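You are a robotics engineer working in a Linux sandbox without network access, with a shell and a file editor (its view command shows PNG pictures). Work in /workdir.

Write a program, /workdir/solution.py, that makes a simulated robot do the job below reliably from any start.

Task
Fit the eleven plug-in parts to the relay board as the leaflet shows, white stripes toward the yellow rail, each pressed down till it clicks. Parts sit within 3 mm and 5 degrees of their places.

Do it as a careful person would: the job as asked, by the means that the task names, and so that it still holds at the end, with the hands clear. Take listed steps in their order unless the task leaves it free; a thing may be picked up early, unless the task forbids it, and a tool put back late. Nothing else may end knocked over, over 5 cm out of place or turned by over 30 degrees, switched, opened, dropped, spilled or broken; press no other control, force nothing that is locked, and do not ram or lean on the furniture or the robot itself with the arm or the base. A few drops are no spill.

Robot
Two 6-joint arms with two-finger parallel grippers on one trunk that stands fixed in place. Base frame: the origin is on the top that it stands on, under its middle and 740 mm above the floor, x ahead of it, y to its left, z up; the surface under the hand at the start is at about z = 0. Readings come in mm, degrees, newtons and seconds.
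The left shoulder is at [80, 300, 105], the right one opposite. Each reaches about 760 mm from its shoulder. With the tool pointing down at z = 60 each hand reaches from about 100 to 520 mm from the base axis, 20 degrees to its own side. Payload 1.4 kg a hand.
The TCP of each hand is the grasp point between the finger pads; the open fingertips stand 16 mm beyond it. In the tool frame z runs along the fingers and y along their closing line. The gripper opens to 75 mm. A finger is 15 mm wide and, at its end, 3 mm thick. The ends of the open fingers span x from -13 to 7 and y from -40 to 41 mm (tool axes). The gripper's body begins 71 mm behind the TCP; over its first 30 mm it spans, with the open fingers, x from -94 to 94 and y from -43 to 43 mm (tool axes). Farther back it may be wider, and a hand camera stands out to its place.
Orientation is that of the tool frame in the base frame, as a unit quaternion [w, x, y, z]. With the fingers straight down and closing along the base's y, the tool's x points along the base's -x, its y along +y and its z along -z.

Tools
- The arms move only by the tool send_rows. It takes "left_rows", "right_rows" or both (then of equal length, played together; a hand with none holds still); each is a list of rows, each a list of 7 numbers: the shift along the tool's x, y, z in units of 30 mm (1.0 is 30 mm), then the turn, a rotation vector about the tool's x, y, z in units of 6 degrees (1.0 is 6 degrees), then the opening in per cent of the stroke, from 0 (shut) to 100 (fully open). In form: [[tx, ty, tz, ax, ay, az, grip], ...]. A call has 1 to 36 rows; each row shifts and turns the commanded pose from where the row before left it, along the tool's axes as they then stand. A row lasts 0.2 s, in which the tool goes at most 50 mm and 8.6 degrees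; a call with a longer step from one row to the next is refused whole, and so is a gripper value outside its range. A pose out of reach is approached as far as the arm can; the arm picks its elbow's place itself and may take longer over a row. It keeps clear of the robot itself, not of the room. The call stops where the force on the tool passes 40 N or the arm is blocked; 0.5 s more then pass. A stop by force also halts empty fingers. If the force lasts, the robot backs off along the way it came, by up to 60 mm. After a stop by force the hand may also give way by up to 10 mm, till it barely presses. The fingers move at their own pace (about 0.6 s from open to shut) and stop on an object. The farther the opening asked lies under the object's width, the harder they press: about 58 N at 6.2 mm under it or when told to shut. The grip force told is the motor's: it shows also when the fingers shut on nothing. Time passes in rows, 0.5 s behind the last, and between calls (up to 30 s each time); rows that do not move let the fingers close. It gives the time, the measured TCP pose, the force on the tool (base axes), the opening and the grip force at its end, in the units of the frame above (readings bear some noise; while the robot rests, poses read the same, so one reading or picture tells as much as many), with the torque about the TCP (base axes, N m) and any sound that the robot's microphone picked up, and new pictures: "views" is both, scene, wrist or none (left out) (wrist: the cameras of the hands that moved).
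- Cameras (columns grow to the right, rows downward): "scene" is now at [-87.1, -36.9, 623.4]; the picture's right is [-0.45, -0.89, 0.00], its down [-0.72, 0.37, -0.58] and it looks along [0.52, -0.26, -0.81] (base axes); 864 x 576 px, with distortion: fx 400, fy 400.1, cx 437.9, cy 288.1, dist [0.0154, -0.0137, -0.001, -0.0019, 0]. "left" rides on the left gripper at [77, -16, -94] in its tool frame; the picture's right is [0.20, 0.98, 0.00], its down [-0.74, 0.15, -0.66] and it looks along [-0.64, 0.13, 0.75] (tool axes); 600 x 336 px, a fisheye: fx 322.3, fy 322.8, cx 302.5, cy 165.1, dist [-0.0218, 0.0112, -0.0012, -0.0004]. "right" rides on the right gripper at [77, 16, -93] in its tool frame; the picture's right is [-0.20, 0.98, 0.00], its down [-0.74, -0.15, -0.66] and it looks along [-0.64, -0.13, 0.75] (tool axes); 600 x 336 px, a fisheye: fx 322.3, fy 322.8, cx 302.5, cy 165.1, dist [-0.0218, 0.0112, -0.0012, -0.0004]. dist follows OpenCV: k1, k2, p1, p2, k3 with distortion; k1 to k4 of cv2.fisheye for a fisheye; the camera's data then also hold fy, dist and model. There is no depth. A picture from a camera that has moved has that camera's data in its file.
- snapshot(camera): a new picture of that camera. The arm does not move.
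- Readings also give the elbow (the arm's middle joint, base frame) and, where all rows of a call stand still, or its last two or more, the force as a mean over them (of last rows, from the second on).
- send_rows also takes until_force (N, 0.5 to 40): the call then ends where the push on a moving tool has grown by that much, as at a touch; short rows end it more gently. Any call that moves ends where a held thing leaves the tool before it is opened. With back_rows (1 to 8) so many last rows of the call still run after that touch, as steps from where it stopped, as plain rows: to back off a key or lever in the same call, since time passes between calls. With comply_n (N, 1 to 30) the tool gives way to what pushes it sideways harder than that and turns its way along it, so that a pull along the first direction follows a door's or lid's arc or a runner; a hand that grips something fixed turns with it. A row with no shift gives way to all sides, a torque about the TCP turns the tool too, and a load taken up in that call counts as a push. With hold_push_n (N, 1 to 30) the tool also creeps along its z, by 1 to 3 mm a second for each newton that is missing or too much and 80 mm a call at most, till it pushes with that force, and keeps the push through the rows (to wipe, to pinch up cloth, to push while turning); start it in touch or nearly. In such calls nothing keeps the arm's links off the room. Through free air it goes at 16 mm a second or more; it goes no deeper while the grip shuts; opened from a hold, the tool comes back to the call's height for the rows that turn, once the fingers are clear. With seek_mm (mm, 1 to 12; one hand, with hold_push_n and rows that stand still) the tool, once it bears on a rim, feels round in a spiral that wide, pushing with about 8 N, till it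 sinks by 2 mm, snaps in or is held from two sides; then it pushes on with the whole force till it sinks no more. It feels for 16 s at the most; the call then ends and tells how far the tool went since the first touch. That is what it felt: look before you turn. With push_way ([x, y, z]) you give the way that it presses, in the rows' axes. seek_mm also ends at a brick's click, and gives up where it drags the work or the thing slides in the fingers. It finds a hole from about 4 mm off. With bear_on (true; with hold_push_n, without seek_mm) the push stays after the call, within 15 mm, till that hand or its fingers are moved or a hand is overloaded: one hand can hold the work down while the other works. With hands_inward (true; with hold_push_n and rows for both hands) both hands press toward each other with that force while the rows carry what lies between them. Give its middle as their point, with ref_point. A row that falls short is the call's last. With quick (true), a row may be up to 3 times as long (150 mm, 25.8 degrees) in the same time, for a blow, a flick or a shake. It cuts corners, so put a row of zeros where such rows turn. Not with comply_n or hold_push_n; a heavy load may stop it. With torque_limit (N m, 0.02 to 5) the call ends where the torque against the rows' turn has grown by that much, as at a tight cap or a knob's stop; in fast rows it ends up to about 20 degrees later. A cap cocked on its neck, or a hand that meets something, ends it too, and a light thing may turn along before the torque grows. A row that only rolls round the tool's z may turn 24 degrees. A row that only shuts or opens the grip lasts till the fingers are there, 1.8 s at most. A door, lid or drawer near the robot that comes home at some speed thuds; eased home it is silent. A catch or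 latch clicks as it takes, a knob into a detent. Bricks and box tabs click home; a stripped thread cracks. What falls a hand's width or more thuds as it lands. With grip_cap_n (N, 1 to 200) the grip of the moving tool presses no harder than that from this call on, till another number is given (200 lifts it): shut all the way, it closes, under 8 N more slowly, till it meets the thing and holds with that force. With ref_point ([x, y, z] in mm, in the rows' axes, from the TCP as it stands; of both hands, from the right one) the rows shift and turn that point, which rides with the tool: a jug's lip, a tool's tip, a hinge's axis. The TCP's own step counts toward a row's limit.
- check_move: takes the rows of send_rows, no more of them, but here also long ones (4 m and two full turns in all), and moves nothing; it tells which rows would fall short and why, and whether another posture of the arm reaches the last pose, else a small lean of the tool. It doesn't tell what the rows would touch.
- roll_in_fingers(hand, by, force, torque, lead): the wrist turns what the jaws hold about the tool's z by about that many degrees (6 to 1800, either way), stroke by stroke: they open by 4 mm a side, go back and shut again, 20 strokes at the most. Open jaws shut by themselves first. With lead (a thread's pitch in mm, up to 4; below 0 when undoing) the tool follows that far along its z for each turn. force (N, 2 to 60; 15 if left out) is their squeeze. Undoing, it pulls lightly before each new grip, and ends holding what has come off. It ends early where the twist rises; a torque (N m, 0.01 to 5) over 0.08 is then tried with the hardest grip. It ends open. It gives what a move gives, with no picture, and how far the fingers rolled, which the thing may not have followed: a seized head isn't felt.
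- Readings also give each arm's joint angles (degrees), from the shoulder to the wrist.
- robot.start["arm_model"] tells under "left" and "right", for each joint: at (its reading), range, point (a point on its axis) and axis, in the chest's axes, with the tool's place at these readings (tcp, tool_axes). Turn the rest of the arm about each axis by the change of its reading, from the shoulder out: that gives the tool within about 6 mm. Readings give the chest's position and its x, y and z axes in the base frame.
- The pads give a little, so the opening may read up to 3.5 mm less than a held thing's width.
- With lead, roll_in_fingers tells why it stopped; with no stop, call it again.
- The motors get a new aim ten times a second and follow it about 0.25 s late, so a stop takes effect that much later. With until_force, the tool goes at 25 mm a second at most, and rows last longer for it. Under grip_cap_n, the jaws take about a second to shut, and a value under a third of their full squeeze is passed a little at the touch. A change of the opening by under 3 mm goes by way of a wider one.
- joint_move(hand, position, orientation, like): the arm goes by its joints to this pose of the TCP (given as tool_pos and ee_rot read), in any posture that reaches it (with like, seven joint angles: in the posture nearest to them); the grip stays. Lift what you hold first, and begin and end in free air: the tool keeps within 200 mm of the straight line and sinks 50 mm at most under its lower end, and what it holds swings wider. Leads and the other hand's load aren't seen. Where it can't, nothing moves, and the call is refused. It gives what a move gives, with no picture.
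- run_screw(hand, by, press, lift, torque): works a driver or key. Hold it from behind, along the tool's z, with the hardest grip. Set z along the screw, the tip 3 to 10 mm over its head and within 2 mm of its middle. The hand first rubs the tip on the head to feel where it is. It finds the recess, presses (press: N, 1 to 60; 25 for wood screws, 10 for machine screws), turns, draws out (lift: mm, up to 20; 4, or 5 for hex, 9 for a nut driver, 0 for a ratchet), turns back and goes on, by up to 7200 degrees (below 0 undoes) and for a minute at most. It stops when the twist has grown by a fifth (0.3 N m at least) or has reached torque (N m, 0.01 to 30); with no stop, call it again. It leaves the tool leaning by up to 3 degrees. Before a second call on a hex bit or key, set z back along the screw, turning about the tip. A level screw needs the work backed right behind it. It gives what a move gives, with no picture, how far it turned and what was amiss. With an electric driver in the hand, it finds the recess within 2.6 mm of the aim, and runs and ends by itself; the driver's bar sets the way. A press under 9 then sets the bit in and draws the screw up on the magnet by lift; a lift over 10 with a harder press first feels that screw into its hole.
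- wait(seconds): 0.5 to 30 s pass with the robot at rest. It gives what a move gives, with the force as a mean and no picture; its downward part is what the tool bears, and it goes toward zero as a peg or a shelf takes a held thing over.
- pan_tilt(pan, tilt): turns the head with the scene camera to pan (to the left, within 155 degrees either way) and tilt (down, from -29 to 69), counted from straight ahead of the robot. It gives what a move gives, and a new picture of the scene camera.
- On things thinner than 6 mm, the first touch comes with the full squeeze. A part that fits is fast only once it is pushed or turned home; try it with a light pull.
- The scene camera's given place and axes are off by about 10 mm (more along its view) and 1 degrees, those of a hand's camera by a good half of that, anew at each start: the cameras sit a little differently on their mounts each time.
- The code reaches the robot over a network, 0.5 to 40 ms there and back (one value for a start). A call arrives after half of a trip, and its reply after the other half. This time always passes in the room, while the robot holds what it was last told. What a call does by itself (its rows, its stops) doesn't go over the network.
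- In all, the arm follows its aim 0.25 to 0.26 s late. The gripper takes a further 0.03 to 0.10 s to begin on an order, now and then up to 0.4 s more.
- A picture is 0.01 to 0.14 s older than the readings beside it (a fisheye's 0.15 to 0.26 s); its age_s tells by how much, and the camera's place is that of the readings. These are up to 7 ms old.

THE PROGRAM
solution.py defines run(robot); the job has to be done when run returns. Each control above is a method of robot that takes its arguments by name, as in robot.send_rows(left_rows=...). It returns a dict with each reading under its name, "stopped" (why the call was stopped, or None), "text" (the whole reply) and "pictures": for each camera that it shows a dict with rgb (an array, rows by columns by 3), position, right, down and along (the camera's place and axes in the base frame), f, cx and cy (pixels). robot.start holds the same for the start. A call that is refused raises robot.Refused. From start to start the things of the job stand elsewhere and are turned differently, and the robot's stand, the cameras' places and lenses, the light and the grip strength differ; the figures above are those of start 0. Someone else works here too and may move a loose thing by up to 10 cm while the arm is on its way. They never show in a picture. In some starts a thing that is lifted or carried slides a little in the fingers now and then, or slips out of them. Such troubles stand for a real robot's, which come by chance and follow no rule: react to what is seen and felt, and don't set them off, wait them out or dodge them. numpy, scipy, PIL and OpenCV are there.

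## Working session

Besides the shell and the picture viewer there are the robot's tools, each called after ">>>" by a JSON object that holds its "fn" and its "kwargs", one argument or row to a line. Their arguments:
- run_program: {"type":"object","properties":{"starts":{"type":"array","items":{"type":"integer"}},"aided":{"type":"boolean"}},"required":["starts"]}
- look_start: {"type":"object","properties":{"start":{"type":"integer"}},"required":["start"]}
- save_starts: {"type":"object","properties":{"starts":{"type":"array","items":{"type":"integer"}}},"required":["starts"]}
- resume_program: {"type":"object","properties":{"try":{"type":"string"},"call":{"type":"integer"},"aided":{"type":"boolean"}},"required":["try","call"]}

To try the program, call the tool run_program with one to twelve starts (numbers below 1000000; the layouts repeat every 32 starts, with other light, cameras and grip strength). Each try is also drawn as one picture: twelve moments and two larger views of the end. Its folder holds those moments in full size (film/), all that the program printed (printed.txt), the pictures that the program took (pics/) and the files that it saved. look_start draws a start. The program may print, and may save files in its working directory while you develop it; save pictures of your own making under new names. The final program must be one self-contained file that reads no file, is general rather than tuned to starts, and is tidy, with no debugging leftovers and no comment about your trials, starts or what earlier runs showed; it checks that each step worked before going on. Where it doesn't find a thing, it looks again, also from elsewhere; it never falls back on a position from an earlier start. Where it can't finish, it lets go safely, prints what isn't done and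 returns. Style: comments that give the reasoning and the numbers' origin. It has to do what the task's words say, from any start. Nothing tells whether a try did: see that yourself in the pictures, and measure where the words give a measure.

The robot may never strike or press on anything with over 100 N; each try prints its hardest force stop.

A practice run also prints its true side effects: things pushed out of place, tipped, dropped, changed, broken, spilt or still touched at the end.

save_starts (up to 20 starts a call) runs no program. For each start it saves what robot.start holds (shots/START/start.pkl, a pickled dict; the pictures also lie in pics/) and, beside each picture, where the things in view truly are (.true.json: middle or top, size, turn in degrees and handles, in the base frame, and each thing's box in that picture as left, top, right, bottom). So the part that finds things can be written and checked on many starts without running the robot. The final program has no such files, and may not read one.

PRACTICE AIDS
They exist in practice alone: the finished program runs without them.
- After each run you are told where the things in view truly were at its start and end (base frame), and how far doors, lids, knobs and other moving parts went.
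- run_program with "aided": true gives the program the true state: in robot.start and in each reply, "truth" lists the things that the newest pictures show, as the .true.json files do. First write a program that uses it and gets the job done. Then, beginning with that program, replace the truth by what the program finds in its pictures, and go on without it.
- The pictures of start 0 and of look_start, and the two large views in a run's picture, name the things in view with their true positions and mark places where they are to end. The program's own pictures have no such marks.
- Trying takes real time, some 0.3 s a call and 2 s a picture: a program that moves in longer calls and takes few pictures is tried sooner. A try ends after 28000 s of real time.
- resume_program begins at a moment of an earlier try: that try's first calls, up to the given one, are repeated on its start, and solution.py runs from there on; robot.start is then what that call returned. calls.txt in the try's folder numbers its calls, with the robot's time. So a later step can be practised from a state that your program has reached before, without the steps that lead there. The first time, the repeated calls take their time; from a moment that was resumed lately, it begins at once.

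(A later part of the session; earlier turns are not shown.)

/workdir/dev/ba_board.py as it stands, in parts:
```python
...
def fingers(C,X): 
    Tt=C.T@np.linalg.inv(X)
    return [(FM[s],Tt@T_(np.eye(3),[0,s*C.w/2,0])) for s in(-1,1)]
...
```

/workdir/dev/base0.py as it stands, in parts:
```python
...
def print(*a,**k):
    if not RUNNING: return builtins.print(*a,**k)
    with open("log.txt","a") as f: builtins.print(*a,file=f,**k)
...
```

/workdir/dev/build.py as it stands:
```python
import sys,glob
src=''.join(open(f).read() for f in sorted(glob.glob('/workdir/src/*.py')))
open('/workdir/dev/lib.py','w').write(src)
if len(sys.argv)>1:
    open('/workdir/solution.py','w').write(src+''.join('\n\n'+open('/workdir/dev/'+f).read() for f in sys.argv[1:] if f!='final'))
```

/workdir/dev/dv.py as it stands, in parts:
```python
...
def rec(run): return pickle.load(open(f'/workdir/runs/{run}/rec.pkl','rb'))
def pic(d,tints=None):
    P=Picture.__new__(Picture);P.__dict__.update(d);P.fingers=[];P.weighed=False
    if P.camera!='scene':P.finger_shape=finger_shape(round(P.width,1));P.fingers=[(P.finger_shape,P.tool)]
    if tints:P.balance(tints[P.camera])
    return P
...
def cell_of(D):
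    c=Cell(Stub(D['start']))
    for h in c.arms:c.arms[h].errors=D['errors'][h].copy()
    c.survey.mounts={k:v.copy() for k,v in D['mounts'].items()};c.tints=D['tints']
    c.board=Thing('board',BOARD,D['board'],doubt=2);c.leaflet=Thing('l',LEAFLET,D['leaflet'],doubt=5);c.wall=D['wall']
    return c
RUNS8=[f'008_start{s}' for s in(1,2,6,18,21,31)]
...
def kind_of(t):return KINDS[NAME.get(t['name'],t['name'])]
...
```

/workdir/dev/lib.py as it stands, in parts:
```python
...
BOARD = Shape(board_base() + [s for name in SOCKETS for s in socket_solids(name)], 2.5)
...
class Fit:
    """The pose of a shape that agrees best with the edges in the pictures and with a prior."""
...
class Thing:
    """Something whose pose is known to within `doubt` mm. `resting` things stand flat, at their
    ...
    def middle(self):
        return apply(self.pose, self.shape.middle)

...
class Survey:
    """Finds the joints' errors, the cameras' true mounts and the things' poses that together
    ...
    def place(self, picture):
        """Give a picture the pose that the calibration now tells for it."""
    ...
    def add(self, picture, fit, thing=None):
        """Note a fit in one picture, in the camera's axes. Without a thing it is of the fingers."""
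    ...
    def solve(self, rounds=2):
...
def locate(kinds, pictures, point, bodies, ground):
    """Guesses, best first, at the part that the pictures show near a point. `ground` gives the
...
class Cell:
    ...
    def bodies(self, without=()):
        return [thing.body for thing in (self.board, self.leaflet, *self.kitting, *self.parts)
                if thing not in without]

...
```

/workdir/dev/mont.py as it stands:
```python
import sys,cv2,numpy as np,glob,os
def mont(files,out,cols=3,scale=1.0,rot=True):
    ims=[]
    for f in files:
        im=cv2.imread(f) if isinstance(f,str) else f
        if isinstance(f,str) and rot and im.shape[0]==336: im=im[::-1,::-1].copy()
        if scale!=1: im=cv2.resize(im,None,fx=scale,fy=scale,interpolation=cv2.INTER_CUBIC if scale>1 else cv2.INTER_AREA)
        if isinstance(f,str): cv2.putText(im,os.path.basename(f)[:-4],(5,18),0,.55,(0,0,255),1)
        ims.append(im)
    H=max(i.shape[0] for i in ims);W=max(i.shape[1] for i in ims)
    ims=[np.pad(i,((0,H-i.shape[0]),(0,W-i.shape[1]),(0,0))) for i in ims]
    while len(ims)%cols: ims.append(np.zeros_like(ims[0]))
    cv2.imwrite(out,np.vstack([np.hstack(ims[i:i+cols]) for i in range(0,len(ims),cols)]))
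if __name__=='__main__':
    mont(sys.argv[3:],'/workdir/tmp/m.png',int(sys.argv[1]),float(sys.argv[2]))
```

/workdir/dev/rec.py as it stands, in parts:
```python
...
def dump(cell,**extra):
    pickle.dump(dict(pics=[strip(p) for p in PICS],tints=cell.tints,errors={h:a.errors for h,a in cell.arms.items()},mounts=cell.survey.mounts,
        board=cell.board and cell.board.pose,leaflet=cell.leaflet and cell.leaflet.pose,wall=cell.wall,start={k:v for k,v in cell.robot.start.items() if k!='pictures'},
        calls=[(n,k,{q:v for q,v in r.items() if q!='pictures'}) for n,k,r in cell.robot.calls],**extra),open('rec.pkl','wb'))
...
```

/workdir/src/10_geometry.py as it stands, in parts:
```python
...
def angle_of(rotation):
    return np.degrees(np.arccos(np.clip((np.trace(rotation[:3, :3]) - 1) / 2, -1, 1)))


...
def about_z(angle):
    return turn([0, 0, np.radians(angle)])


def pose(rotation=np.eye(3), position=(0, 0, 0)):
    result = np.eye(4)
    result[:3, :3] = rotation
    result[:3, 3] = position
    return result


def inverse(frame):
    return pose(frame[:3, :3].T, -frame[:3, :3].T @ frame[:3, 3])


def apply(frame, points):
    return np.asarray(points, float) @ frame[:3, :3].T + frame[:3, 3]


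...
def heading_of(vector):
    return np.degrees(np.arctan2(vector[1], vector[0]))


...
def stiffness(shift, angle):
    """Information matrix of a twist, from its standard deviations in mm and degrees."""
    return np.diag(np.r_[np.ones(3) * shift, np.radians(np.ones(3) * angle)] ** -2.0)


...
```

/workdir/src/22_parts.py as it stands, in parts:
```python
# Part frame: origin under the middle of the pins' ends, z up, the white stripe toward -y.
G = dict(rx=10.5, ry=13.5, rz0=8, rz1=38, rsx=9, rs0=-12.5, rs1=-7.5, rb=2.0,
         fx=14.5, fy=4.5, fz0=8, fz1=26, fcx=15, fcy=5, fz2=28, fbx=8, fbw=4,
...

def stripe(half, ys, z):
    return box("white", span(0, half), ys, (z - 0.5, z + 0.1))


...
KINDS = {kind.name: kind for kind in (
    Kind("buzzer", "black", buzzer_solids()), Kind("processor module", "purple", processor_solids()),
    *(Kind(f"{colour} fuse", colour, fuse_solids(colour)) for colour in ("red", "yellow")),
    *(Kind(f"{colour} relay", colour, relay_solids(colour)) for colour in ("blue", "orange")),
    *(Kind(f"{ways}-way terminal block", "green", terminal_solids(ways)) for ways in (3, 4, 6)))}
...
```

View /workdir/tmp/m.png

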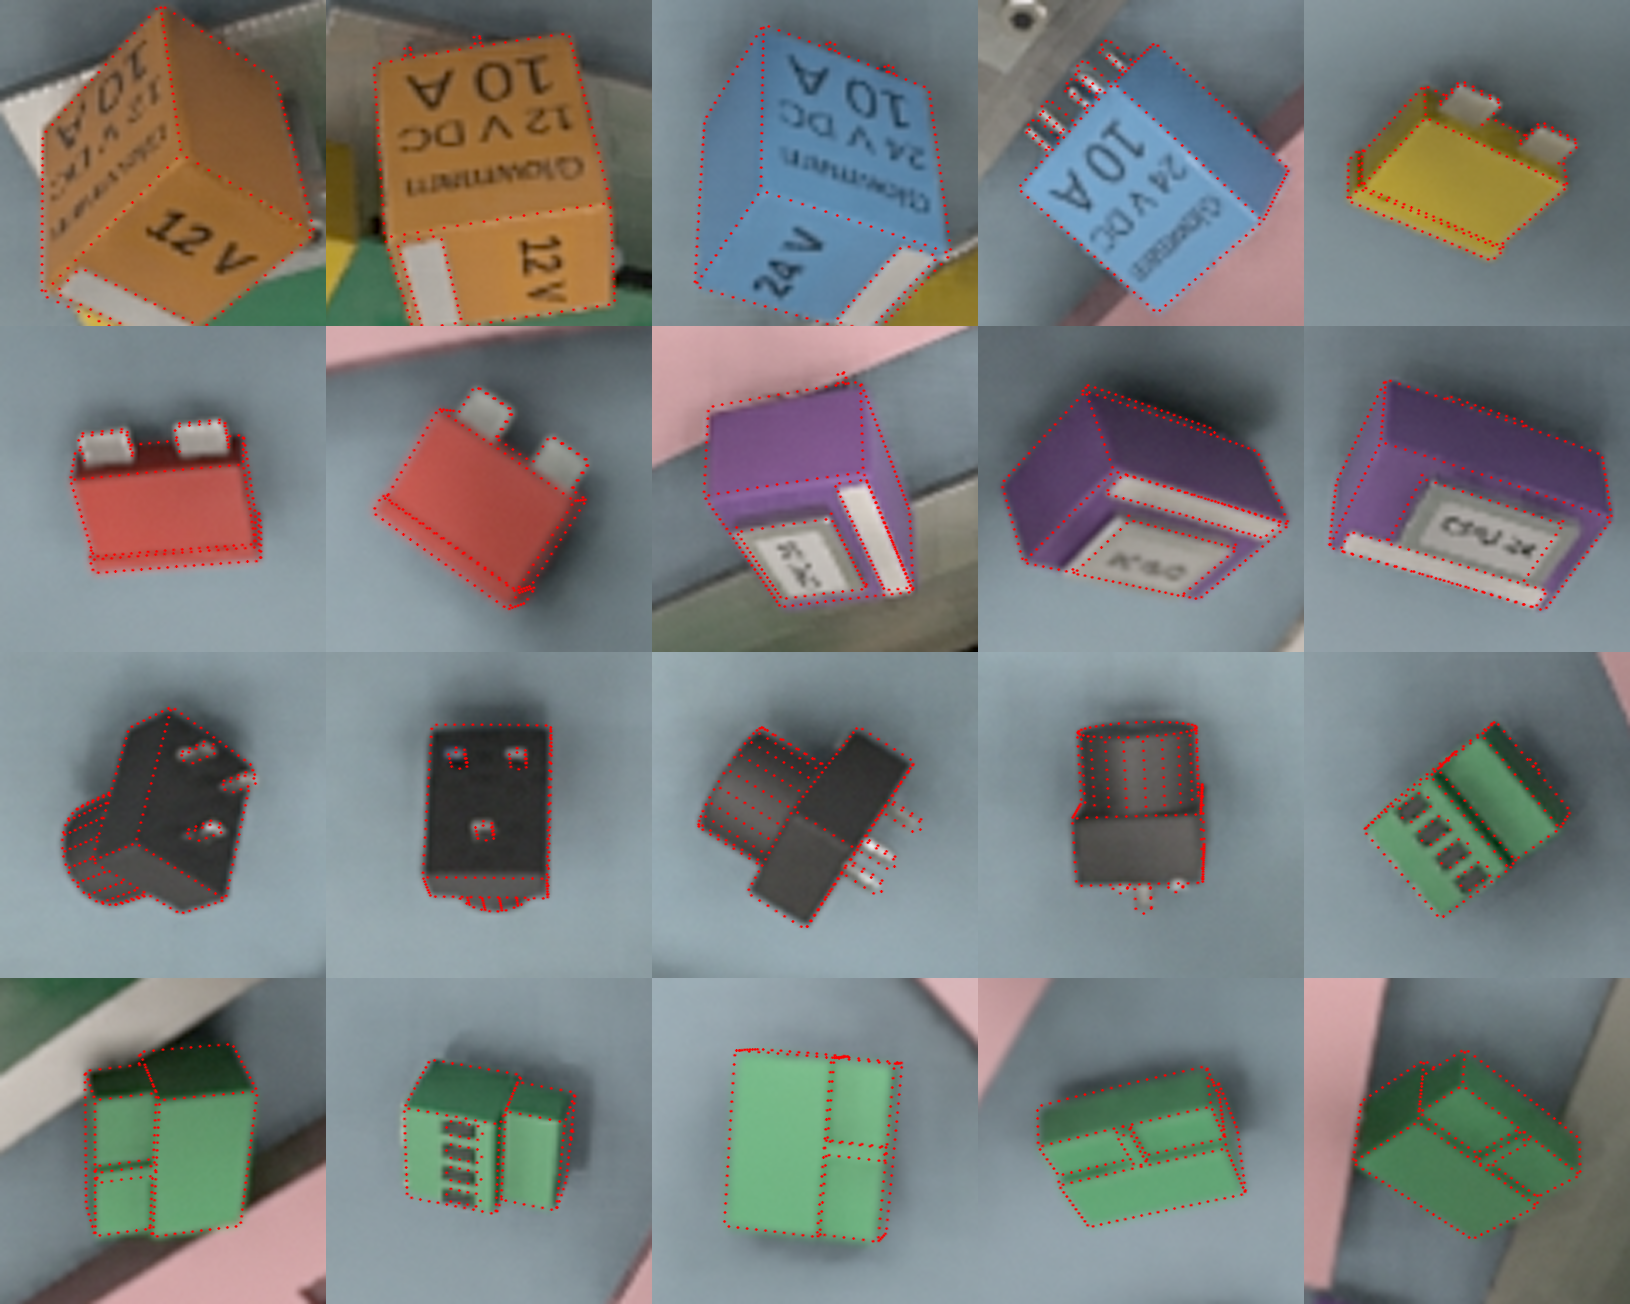

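```bash
cd /workdir; export OMP_NUM_THREADS=1; python3 - <<'E'
p='/workdir/src/22_parts.py';s=open(p).read()
a=s.index('G = dict(');b=s.index('def stripe')
s=s[:a]+'''G = dict(rx=10.3, ry=13.5, rz0=6.5, rz1=38.00, rsx=9.12, rs0=-12.23, rs1=-6.96, rb=2.02, fx=14.38, fy=3.85, fz0=6.5, fz1=24.8, fcx=15.00, fcy=4.68, fz2=28.00, fbx=8.03, fbw=4.07, ux=20.00, uy=12.2, uz0=6.75, uz1=23.42, usx=18.08, us0=-12.0, us1=-7.37, ulx=12, ul0=-5.43, ul1=9.51, uz2=26.00, bx=10.3, by=14.00, bz0=7.01, bz1=18.35, bz2=31.00, br=9.86, bc=3.20, bsx=9.15, bs0=-12.93, bs1=-8.08, tx=-0.00, ty=7.10, tz0=9.88, tz1=26.00, tp0=-3.42, tp1=5.04, tpx=0, tr=1.09, tr1=6.75, tsx=-0.61, ts0=-6.83, ts1=-2.55, th=1.46, th0=12.51, th1=18.53, tc=2.83, tcr=1.9)


'''+s[b:]
open(p,'w').write(s)
E
python3 dev/build.py; cat > dev/sights.py <<'E'
# per-view fits of board, fingers and parts -> tmp/sights.pkl
import sys;sys.path.insert(0,'/workdir/dev')
from dv import *
OUT={};parts=pickle.load(open('tmp/parts.pkl','rb'))
for run in RUNS8:
    D=rec(run);c=cell_of(D);S=c.survey;things={}
    for i,d in enumerate(D['pics']):
        if d['camera']=='scene':continue
        P=pic(d,D['tints']);S.place(P)
        if i%4==0:
            sh,T=P.fingers.pop();f=Fit([P],sh,T,stiffness(2,.3),(10,6,4,3,2,2),pivot=P.eye,outline_only=True);P.fingers.append((sh,T))
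            if f.share>.6:S.add(P,f)
        f=Fit([P],BOARD,c.board.pose,stiffness(10,2),(6,4,3,2,2))
        if f.share>.55 and f.matched>150:S.add(P,f,c.board)
        for r,idx,name,T,resting,t in parts:
            if r==run and i in idx and name==kind_of(t).name and abs(np.degrees(np.arccos(T[2,2]))-t['tilt'])<7:
                k=KINDS[name];g=locate([k],[P],apply(T,k.shape.middle),c.bodies(),c.ground)
                g=[x for x in g if angle_of(inverse(x.pose)@T)<15]
                if not g:continue
                f=Fit([P],k.shape,g[0].pose,stiffness(5,3),(3,2,2),c.bodies())
                if f.share>.55:
                    key=tuple(t['centre'])
                    if key not in things:things[key]=Thing(name,k.shape,f.pose,False);things[key].t=t
                    S.add(P,f,things[key])
    for P,*_ in S.sightings:P.raw=P.rgb=P.features=None
    OUT[run]=c;print(run,len(S.sightings),len(things))
for c in OUT.values():c.robot=None;[setattr(a,'robot',None) for a in c.arms.values()]
pickle.dump(OUT,open('tmp/sights.pkl','wb'))
E
python3 dev/sights.py; cat > dev/sfit.py <<'E'
import sys;sys.path.insert(0,'/workdir/dev')
from dv import *
OUT=pickle.load(open('tmp/sights.pkl','rb'))
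Survey.JOINT_SPREAD=np.array([[2.5]*6,[1e-3,.3,.3,.5,.5,1e-3],[.15]*6])
for run,c in OUT.items():
    S=c.survey;th=list(dict.fromkeys(t for _,t,*_ in S.sightings if t))
    c.board.prior=lambda *a:stiffness([100,100,20],[.2,.2,30])
    for t in th:
        if t is c.board:continue
        tr=t.t;m=np.array(tr['centre'])
        if tr['tilt']==0:
            m[2]=tr['foot_top_z'][0]+t.shape.middle[2];R=about_z(heading_of(t.pose[:,0]));t.prior=lambda *a:stiffness([.4,.4,.15],[.3,.3,30])
        else:R=t.pose[:3,:3];t.prior=lambda *a:stiffness(1.5,30)
        t.first_pose=pose(R,m-R@t.shape.middle)
        if np.linalg.norm(t.middle-m)>35:t.prior=lambda *a:stiffness(100,30)
    S.solve(6);st=np.array(S.strains)
    print(run,'board',c.board.pose[:3,3],'%.2f'%heading_of(c.board.pose[:,0]),'strain',np.percentile(st,[50,75,90,100]).round(1))
    for h,a in c.arms.items():print('   ',h,a.errors[0],a.errors[1,1:5],a.errors[2],S.mounts[h]*[1,1,1,57,57,57])
    d=np.array([t.middle-apply(t.first_pose,t.shape.middle) for t in th if t is not c.board and t.t['tilt']==0]);print('    truth res',d.std(0))
E
python3 dev/sfit.py
```

```text
008_start1 76 10
008_start2 82 9
008_start6 81 11
008_start18 74 9
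008_start21 66 8
008_start31 70 11
008_start1 board [ 330.23 -200.53    3.  ] -90.46 strain [ 24.6  53.5  83.9 720.4]
    left [-0.76 -1.53 -0.63 -1.04  0.61  0.02] [0.08 0.19 0.29 2.8 ] [ 0.02  0.06 -0.14 -0.41  0.19 -0.02] [-2.75  0.83 -6.48 -0.22 -0.3  -0.62]
    right [ 0.2   1.2  -1.92  1.76  0.51 -2.21] [-0.05  0.24 -0.17 -0.63] [-0.23  0.04  0.03 -0.06 -0.1  -0.18] [-4.44 -2.72  3.65 -0.54  0.32  0.05]
    truth res [1.5  0.7  0.15]
008_start2 board [ 452.91 -187.12    2.11] -45.24 strain [10.6 20.3 33.4 98.9]
    left [-0.44 -2.72  2.23 -3.01  1.63  1.6 ] [ 0.12 -0.09 -0.08  0.54] [-0.09 -0.17 -0.24 -0.22 -0.09 -0.04] [ 2.75  0.38  1.45 -0.3   0.01  0.26]
    right [-0.52 -0.73  1.03 -1.31 -1.42  0.39] [ 0.06 -0.16  0.37  1.25] [-0.16  0.06  0.03 -0.01 -0.07 -0.05] [ 1.38 -0.76 10.06 -0.41  0.44 -0.15]
    truth res [1.39 0.49 0.34]
008_start6 board [ 375.33 -117.16    2.64] -45.44 strain [ 9.4 18.7 28.8 90.6]
    left [ 0.7  -0.5  -0.93  0.26  1.39 -0.81] [0.08 0.22 0.66 0.09] [-0.05 -0.03 -0.08  0.02  0.01 -0.01] [-4.14  7.11 -0.98 -0.43  0.22 -0.03]
    right [-0.86  0.34 -0.32  1.07 -0.44  4.64] [ 0.    0.03  0.47 -0.24] [-0.14 -0.01 -0.06 -0.03 -0.12 -0.11] [ 2.36 -0.35 -2.64 -0.28 -0.52 -0.04]
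    truth res [0.68 1.07 0.13]
008_start18 board [ 449.77 -187.58    1.74] -44.40 strain [ 10.8  20.5  37.7 107.2]
    left [ 0.41  4.84 -5.1   4.52 -2.19  2.85] [-0.13  0.22  0.42 -0.35] [-0.26  0.07  0.05 -0.13 -0.1  -0.03] [-0.81 -2.43 -2.45 -0.11  0.29  0.05]
    right [ 0.66 -0.96  1.02 -1.16  1.19 -0.93] [ 0.05 -0.07  0.23  0.61] [-0.06 -0.02 -0.01 -0.06 -0.04 -0.05] [-2.17 -5.54 -2.44 -0.39  0.58 -0.29]
    truth res [1.17 1.09 0.11]
008_start21 board [ 448.81 -184.32    2.53] -44.84 strain [  9.4  20.   31.7 108.1]
    left [ 1.91  1.61 -4.12  1.94  2.58  2.97] [-0.05  0.49  0.83  0.32] [-0.14  0.09 -0.11 -0.06 -0.11 -0.05] [ -4.37   2.85 -13.11   0.57   0.21   0.02]
    right [-1.09 -0.58  0.85 -0.36 -2.72  3.53] [ 0.04 -0.07  0.42 -0.83] [-0.03 -0.03 -0.06 -0.06 -0.07 -0.08] [ 2.63  1.96 -2.25  0.03  0.04  0.2 ]
    truth res [0.3  0.72 0.12]
008_start31 board [ 376.03 -261.32    2.11] -45.31 strain [  9.2  16.2  29.3 234.3]
    left [-0.33 -0.87  0.26 -2.56  2.33  1.67] [0.06 0.14 0.36 0.31] [-0.07  0.   -0.02 -0.01 -0.1  -0.19] [  1.61   5.4  -14.27   0.15  -0.06   0.36]
    right [ 1.1   0.88 -0.41  0.81  3.62  1.17] [-0.01 -0.03  0.44 -0.69] [-0.16  0.05  0.04  0.04 -0.19 -0.05] [ 5.3  -0.21  8.39 -0.03 -0.16 -0.54]
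    truth res [1.12 0.92 0.12]
```

```bash
cd /workdir; ls; wc -l src/* dev/*.py; cat src/10_geometry.py src/20_models.py
```

```text
dev
pics
runs
shots
solution.py
src
start0
tmp
   201 src/10_geometry.py
    70 src/20_models.py
    94 src/22_parts.py
   220 src/30_picture.py
   184 src/40_arm.py
   118 src/44_survey.py
   147 src/46_room.py
   106 src/50_find.py
   176 src/52_locate.py
   221 src/60_cell.py
    59 dev/ba2.py
    66 dev/ba_board.py
    48 dev/ba_fing.py
    44 dev/ba_parts.py
   140 dev/base0.py
     5 dev/build.py
    18 dev/ds.py
    58 dev/dv.py
   114 dev/eng0.py
    24 dev/exp1.py
    23 dev/exp2.py
    26 dev/exp3.py
    24 dev/exp4.py
    30 dev/exp5.py
    22 dev/fake.py
    38 dev/kfit.py
  1537 dev/lib.py
    15 dev/mont.py
    36 dev/rec.py
    19 dev/sfit.py
    28 dev/sights.py
  3911 total
import functools
import heapq
import itertools

import cv2
import numpy as np
from scipy.spatial import ConvexHull
from scipy.spatial.transform import Rotation

UP = np.array([0.0, 0.0, 1.0])


# ------------------------------------------------------------------------------ poses
# Lengths are in mm. A pose is a 4 x 4 matrix; angles are in degrees unless said otherwise.

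def turn(rotvec):
    """Rotation matrix of a rotation vector in radians."""
    return cv2.Rodrigues(np.asarray(rotvec, float))[0]


def rotvec_of(rotation):
    return Rotation.from_matrix(rotation).as_rotvec()


def angle_of(rotation):
    return np.degrees(np.arccos(np.clip((np.trace(rotation[:3, :3]) - 1) / 2, -1, 1)))


def about_x(angle):
    return turn([np.radians(angle), 0, 0])


def about_y(angle):
    return turn([0, np.radians(angle), 0])


def about_z(angle):
    return turn([0, 0, np.radians(angle)])


def pose(rotation=np.eye(3), position=(0, 0, 0)):
    result = np.eye(4)
    result[:3, :3] = rotation
    result[:3, 3] = position
    return result


def inverse(frame):
    return pose(frame[:3, :3].T, -frame[:3, :3].T @ frame[:3, 3])


def apply(frame, points):
    return np.asarray(points, float) @ frame[:3, :3].T + frame[:3, 3]


def shifted(frame, shift):
    return pose(frame[:3, :3], frame[:3, 3] + shift)


def twisted(frame, twist, pivot):
    """The frame shifted by twist[:3] and turned about the pivot by twist[3:] (radians)."""
    rotation = turn(twist[3:])
    return pose(rotation, pivot - rotation @ pivot + twist[:3]) @ frame


def twist_between(start, end, pivot):
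    """The twist for which twisted(start, twist, pivot) is end."""
    motion = end @ inverse(start)
    return np.r_[apply(motion, pivot) - pivot, rotvec_of(motion[:3, :3])]


def unit(vectors):
    vectors = np.asarray(vectors, float)
    return vectors / (np.linalg.norm(vectors, axis=-1, keepdims=True) + 1e-12)


def heading_of(vector):
    return np.degrees(np.arctan2(vector[1], vector[0]))


def wrapped(angle):
    return (angle + 180) % 360 - 180


def stiffness(shift, angle):
    """Information matrix of a twist, from its standard deviations in mm and degrees."""
    return np.diag(np.r_[np.ones(3) * shift, np.radians(np.ones(3) * angle)] ** -2.0)


# ----------------------------------------------------------------------------- shapes
# Colours of surfaces that face up, in pictures balanced so that the bench has BENCH_COLOUR.

BENCH_COLOUR = np.array([116.0, 134.0, 142.0])
MATERIALS = dict(
    bench=BENCH_COLOUR, pcb=(32, 100, 55), rail=(210, 170, 45), steel=(155, 152, 140),
    black=(40, 38, 38), beige=(195, 170, 140), header=(48, 118, 60), hole=(15, 15, 15),
    white=(220, 214, 200), orange=(220, 122, 45), blue=(80, 148, 208), red=(200, 42, 36),
    yellow=(220, 180, 32), purple=(110, 52, 135), green=(60, 148, 82), finger=(54, 53, 52),
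    pink=(210, 148, 148), metal=(150, 148, 140), paper=(215, 210, 198), pins=(120, 125, 110))
MATERIAL = {name: index for index, name in enumerate(MATERIALS)}
COLOURS = np.array(list(MATERIALS.values()), float)


def box(material, xs, ys, zs):
    return material, np.array(list(itertools.product(xs, ys, zs)), float)


def span(middle, half):
    return middle - half, middle + half


def cylinder(material, x, y, radius, zs, sides=12):
    angles = (np.arange(sides) + 0.5) * 2 * np.pi / sides
    return material, np.array([[x + radius * np.cos(a), y + radius * np.sin(a), z]
                               for a in angles for z in zs])


class Shape:
    """A union of convex solids, each given as (material, corner points)."""

    def __init__(self, solids, spacing=2.0):
        self.solids = solids
        self.corners = np.vstack([points for _, points in solids])
        planes, lines, count = [], [], 0
        for _, points in solids:
            facets = ConvexHull(points).equations
            repeated = np.tril(np.abs(facets[:, None] - facets).max(2) < 1e-4, -1).any(1)
            planes.append(facets[~repeated])
            touches = (np.abs(points @ planes[-1][:, :3].T + planes[-1][:, 3]) < 1e-4) * 1
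            lines.append(count + np.argwhere(np.tril(touches @ touches.T >= 2, -1)))
            count += len(points)
        sizes = [len(faces) for faces in planes]
        self.planes = np.vstack(planes)
        self.first = np.cumsum([0] + sizes[:-1])
        self.faces = self.first[:, None] + np.minimum(np.arange(max(sizes)),
                                                      np.array(sizes)[:, None] - 1)
        self.material = np.repeat([MATERIAL[name] for name, _ in solids], sizes)
        self.middles = np.array([(p.max(0) + p.min(0)) / 2 for _, p in solids])
        self.radii = np.array([np.linalg.norm(p - middle, axis=1).max() + 0.1
                               for (_, p), middle in zip(solids, self.middles)])
        self.low, self.high = self.corners.min(0), self.corners.max(0)
        self.middle = (self.low + self.high) / 2
        self.hull = self.corners[ConvexHull(self.corners).vertices]
        self._sample_edges(np.vstack(lines), spacing)

    def _sample_edges(self, lines, spacing):
        """Points along the edges; long edges get them up to three times as far apart."""
        lengths = np.linalg.norm(self.corners[lines[:, 1]] - self.corners[lines[:, 0]], axis=1)
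        counts = (lengths / np.clip(lengths / 25, spacing, 3 * spacing)).astype(int)
        counts = np.where(lengths < 1.2, 0, np.maximum(counts, 1))
        ends = np.repeat(lines, counts, axis=0)
        share = np.concatenate([(np.arange(n) + 0.5) / max(n, 1) for n in counts])[:, None]
        points = self.corners[ends[:, 0]] * (1 - share) + self.corners[ends[:, 1]] * share
        outside = self.distance(points) > -1e-3
        self.edge_ends, self.edge_share = ends[outside], share[outside]
        self.edge_points = points[outside]
        self.edge_ways = unit(self.corners[ends[:, 1]] - self.corners[ends[:, 0]])[outside]

    def distance(self, points):
        """Distance of points from the shape (a lower bound); negative inside."""
        heights = self.planes[:, :3] @ points.T + self.planes[:, 3:]
        return heights[self.faces].max(1).min(0)

    def cast(self, origin, rays):
        """Depth and face of the first hit of each ray; inf and -1 where it misses."""
        depth, face = np.full(len(rays), np.inf), np.full(len(rays), -1)
        toward = self.middles - origin
        ray, solid = np.nonzero(np.maximum(rays @ toward.T, 0) ** 2
                                > (toward ** 2).sum(1) - self.radii ** 2)
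        if len(ray):
            heights = self.planes[:, :3] @ origin + self.planes[:, 3]
            planes = self.faces[solid]
            slope = np.einsum("ijk,ik->ij", self.planes[planes, :3], rays[ray]) + 1e-12
            reach = -heights[planes] / slope
            entries = np.where(slope < 0, reach, -np.inf)
            entry = entries.max(1)
            hits = np.flatnonzero((entry > 0) & (entry < np.where(slope > 0, reach, np.inf).min(1)))
            hits = hits[np.argsort(-entry[hits])]
            depth[ray[hits]] = entry[hits]
            face[ray[hits]] = planes[hits, entries[hits].argmax(1)]
        return depth, face


def cast(bodies, origin, rays):
    """Depth, body index, material and normal of what the rays meet among (shape, pose) pairs."""
    depth, body = np.full(len(rays), 1e5), np.full(len(rays), -1)
    material, normal = np.full(len(rays), MATERIAL["bench"]), np.tile(UP, (len(rays), 1))
    for index, (shape, frame) in enumerate(bodies):
        rotation = frame[:3, :3]
        reach, face = shape.cast((origin - frame[:3, 3]) @ rotation, rays @ rotation)
        nearer = np.flatnonzero(reach < depth)
        depth[nearer], body[nearer] = reach[nearer], index
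        material[nearer] = shape.material[face[nearer]]
        normal[nearer] = shape.planes[face[nearer], :3] @ rotation.T
    return depth, body, material, normal


def shaded(material, normal):
    """Expected colour: the light comes from above, upright faces get about 0.62 of it."""
    return COLOURS[material] * (0.62 + 0.38 * np.clip(normal[:, 2:], -0.3, 1))


# ------------------------------------------------------------------------ the hardware
# The measures below were taken from close pictures of the board, the parts and the fingers.
# Board frame: origin on the bench under the board's middle, x to the right when the yellow
# rail is in front, y away from the rail.

PCB_TOP = 21.6
# name: x, y, half width, half depth, rim above the PCB, material
SOCKETS = {
    "K1": (-84, 46, 12.7, 15.75, 15.4, "black"), "K2": (-34, 46, 12.7, 15.75, 15.4, "black"),
    "K3": (16, 46, 12.7, 15.75, 15.4, "black"), "K4": (66, 46, 12.7, 15.75, 15.4, "black"),
    "F1": (-84, -6, 16.7, 6.75, 15.4, "black"), "F2": (-28, -6, 16.7, 6.75, 15.4, "black"),
    "U1": (36, -6, 22.45, 14.95, 16.0, "beige"), "BZ1": (98, -12, 13.0, 16.45, 15.8, "beige"),
    "X1": (-84, -56, 10.0, 6.85, 9.0, "header"), "X2": (-24, -56, 17.5, 6.85, 9.0, "header"),
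    "X3": (40, -56, 12.5, 6.85, 9.0, "header")}
SOCKET_FLOOR = PCB_TOP + 7.75
# The slots in the sockets' floors, by the socket's first letter: x, y, half length.
SLOTS = {"K": [(0, 9, 2.6), (-5.5, 1, 2.6), (5.5, 1, 2.6), (-5.5, -9, 2.6), (5.5, -9, 2.6)],
         "F": [(-8, 0, 4.7), (8, 0, 4.7)], "U": [(0, 7.9, 8.1), (0, -7.9, 15.7)],
         "B": [(0, 7, 2.1), (-5, -6, 2.1), (5, -6, 2.1)], "X": []}


def board_base():
    """The fixture's plate, the PCB and the two rails."""
    return [box("steel", (-147, 147), (-90, 90), (0, 4)),
            box("pcb", (-124.6, 124.6), (-78, 78), (PCB_TOP - 1.6, PCB_TOP)),
            box("rail", (-125, 125), (-88, -78), (4, PCB_TOP + 0.4)),
            box("steel", (-125, 125), (78, 88), (4, PCB_TOP + 0.1))]


def socket_solids(name):
    """Four walls that slope inward at the top, a floor, and its slots."""
    x, y, wide, deep, rim, material = SOCKETS[name]
    profile = [(0, PCB_TOP), (0, PCB_TOP + rim), (2, PCB_TOP + rim - 3), (2, PCB_TOP)]
    solids = []
    for side in (-1, 1):
        for signs in ([(-1, side), (1, side)], [(side, -1), (side, 1)]):
            solids.append((material, np.array([[x + a * (wide - inset), y + b * (deep - inset), z]
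                                               for a, b in signs for inset, z in profile])))
    if SLOTS[name[0]]:
        solids.append(box(material, span(x, wide - 2), span(y, deep - 2), (PCB_TOP, SOCKET_FLOOR)))
    return solids + [box("hole", span(x + a, half), span(y + b, 0.9),
                         (SOCKET_FLOOR - 1, SOCKET_FLOOR + 0.05)) for a, b, half in SLOTS[name[0]]]


BOARD = Shape(board_base() + [s for name in SOCKETS for s in socket_solids(name)], 2.5)
# Boxes that hold all of the board: plate, PCB with rails, the two clamps, and the sockets.
BOARD_LIMITS = ([((-147, -90, -10), (147, 90, 4)), ((-125, -88, 0), (125, 88, PCB_TOP + 0.4)),
                 ((-143, -62, 0), (-118, -36, PCB_TOP + 8)), ((118, -62, 0), (143, -36, PCB_TOP + 8))]
                + [((x - wide, y - deep, 0), (x + wide, y + deep, PCB_TOP + rim))
                   for x, y, wide, deep, rim, _ in SOCKETS.values()])
KITTING_BLOCK = Shape([box("pink", (-85, 85), (-70, 70), (0, 12))])
LEAFLET = Shape([("paper", np.array([[x, y, z] for x in (-210, 210)
                                     for y, z in ((-96.5, 0), (96.5, 0), (27, 265))]))], 4)

# Tool frame: z along the fingers, y along their closing line, the camera on the +x side.
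# Sections of a finger from its tip backward: z, back x, front x, inner y, outer y.
FINGER_SECTIONS = [(13.9, -6.6, 5.4, 0, 2.9), (-13.2, -29.6, 5.7, 0.8, 7.5),
                   (-50.8, -63.6, 5.8, 3.2, 23.2), (-64.3, -63.6, 4.9, 3.2, 24.1)]
FINGERTIP = 16.0


@functools.lru_cache(None)
def finger_shape(opening):
    solids = []
    for side in (-1, 1):
        rings = [[[x, side * (y + opening / 2), z] for x in (back, front) for y in (inner, outer)]
                 for z, back, front, inner, outer in FINGER_SECTIONS]
        solids += [("finger", np.vstack(pair)) for pair in zip(rings, rings[1:])]
    return Shape(solids)
```

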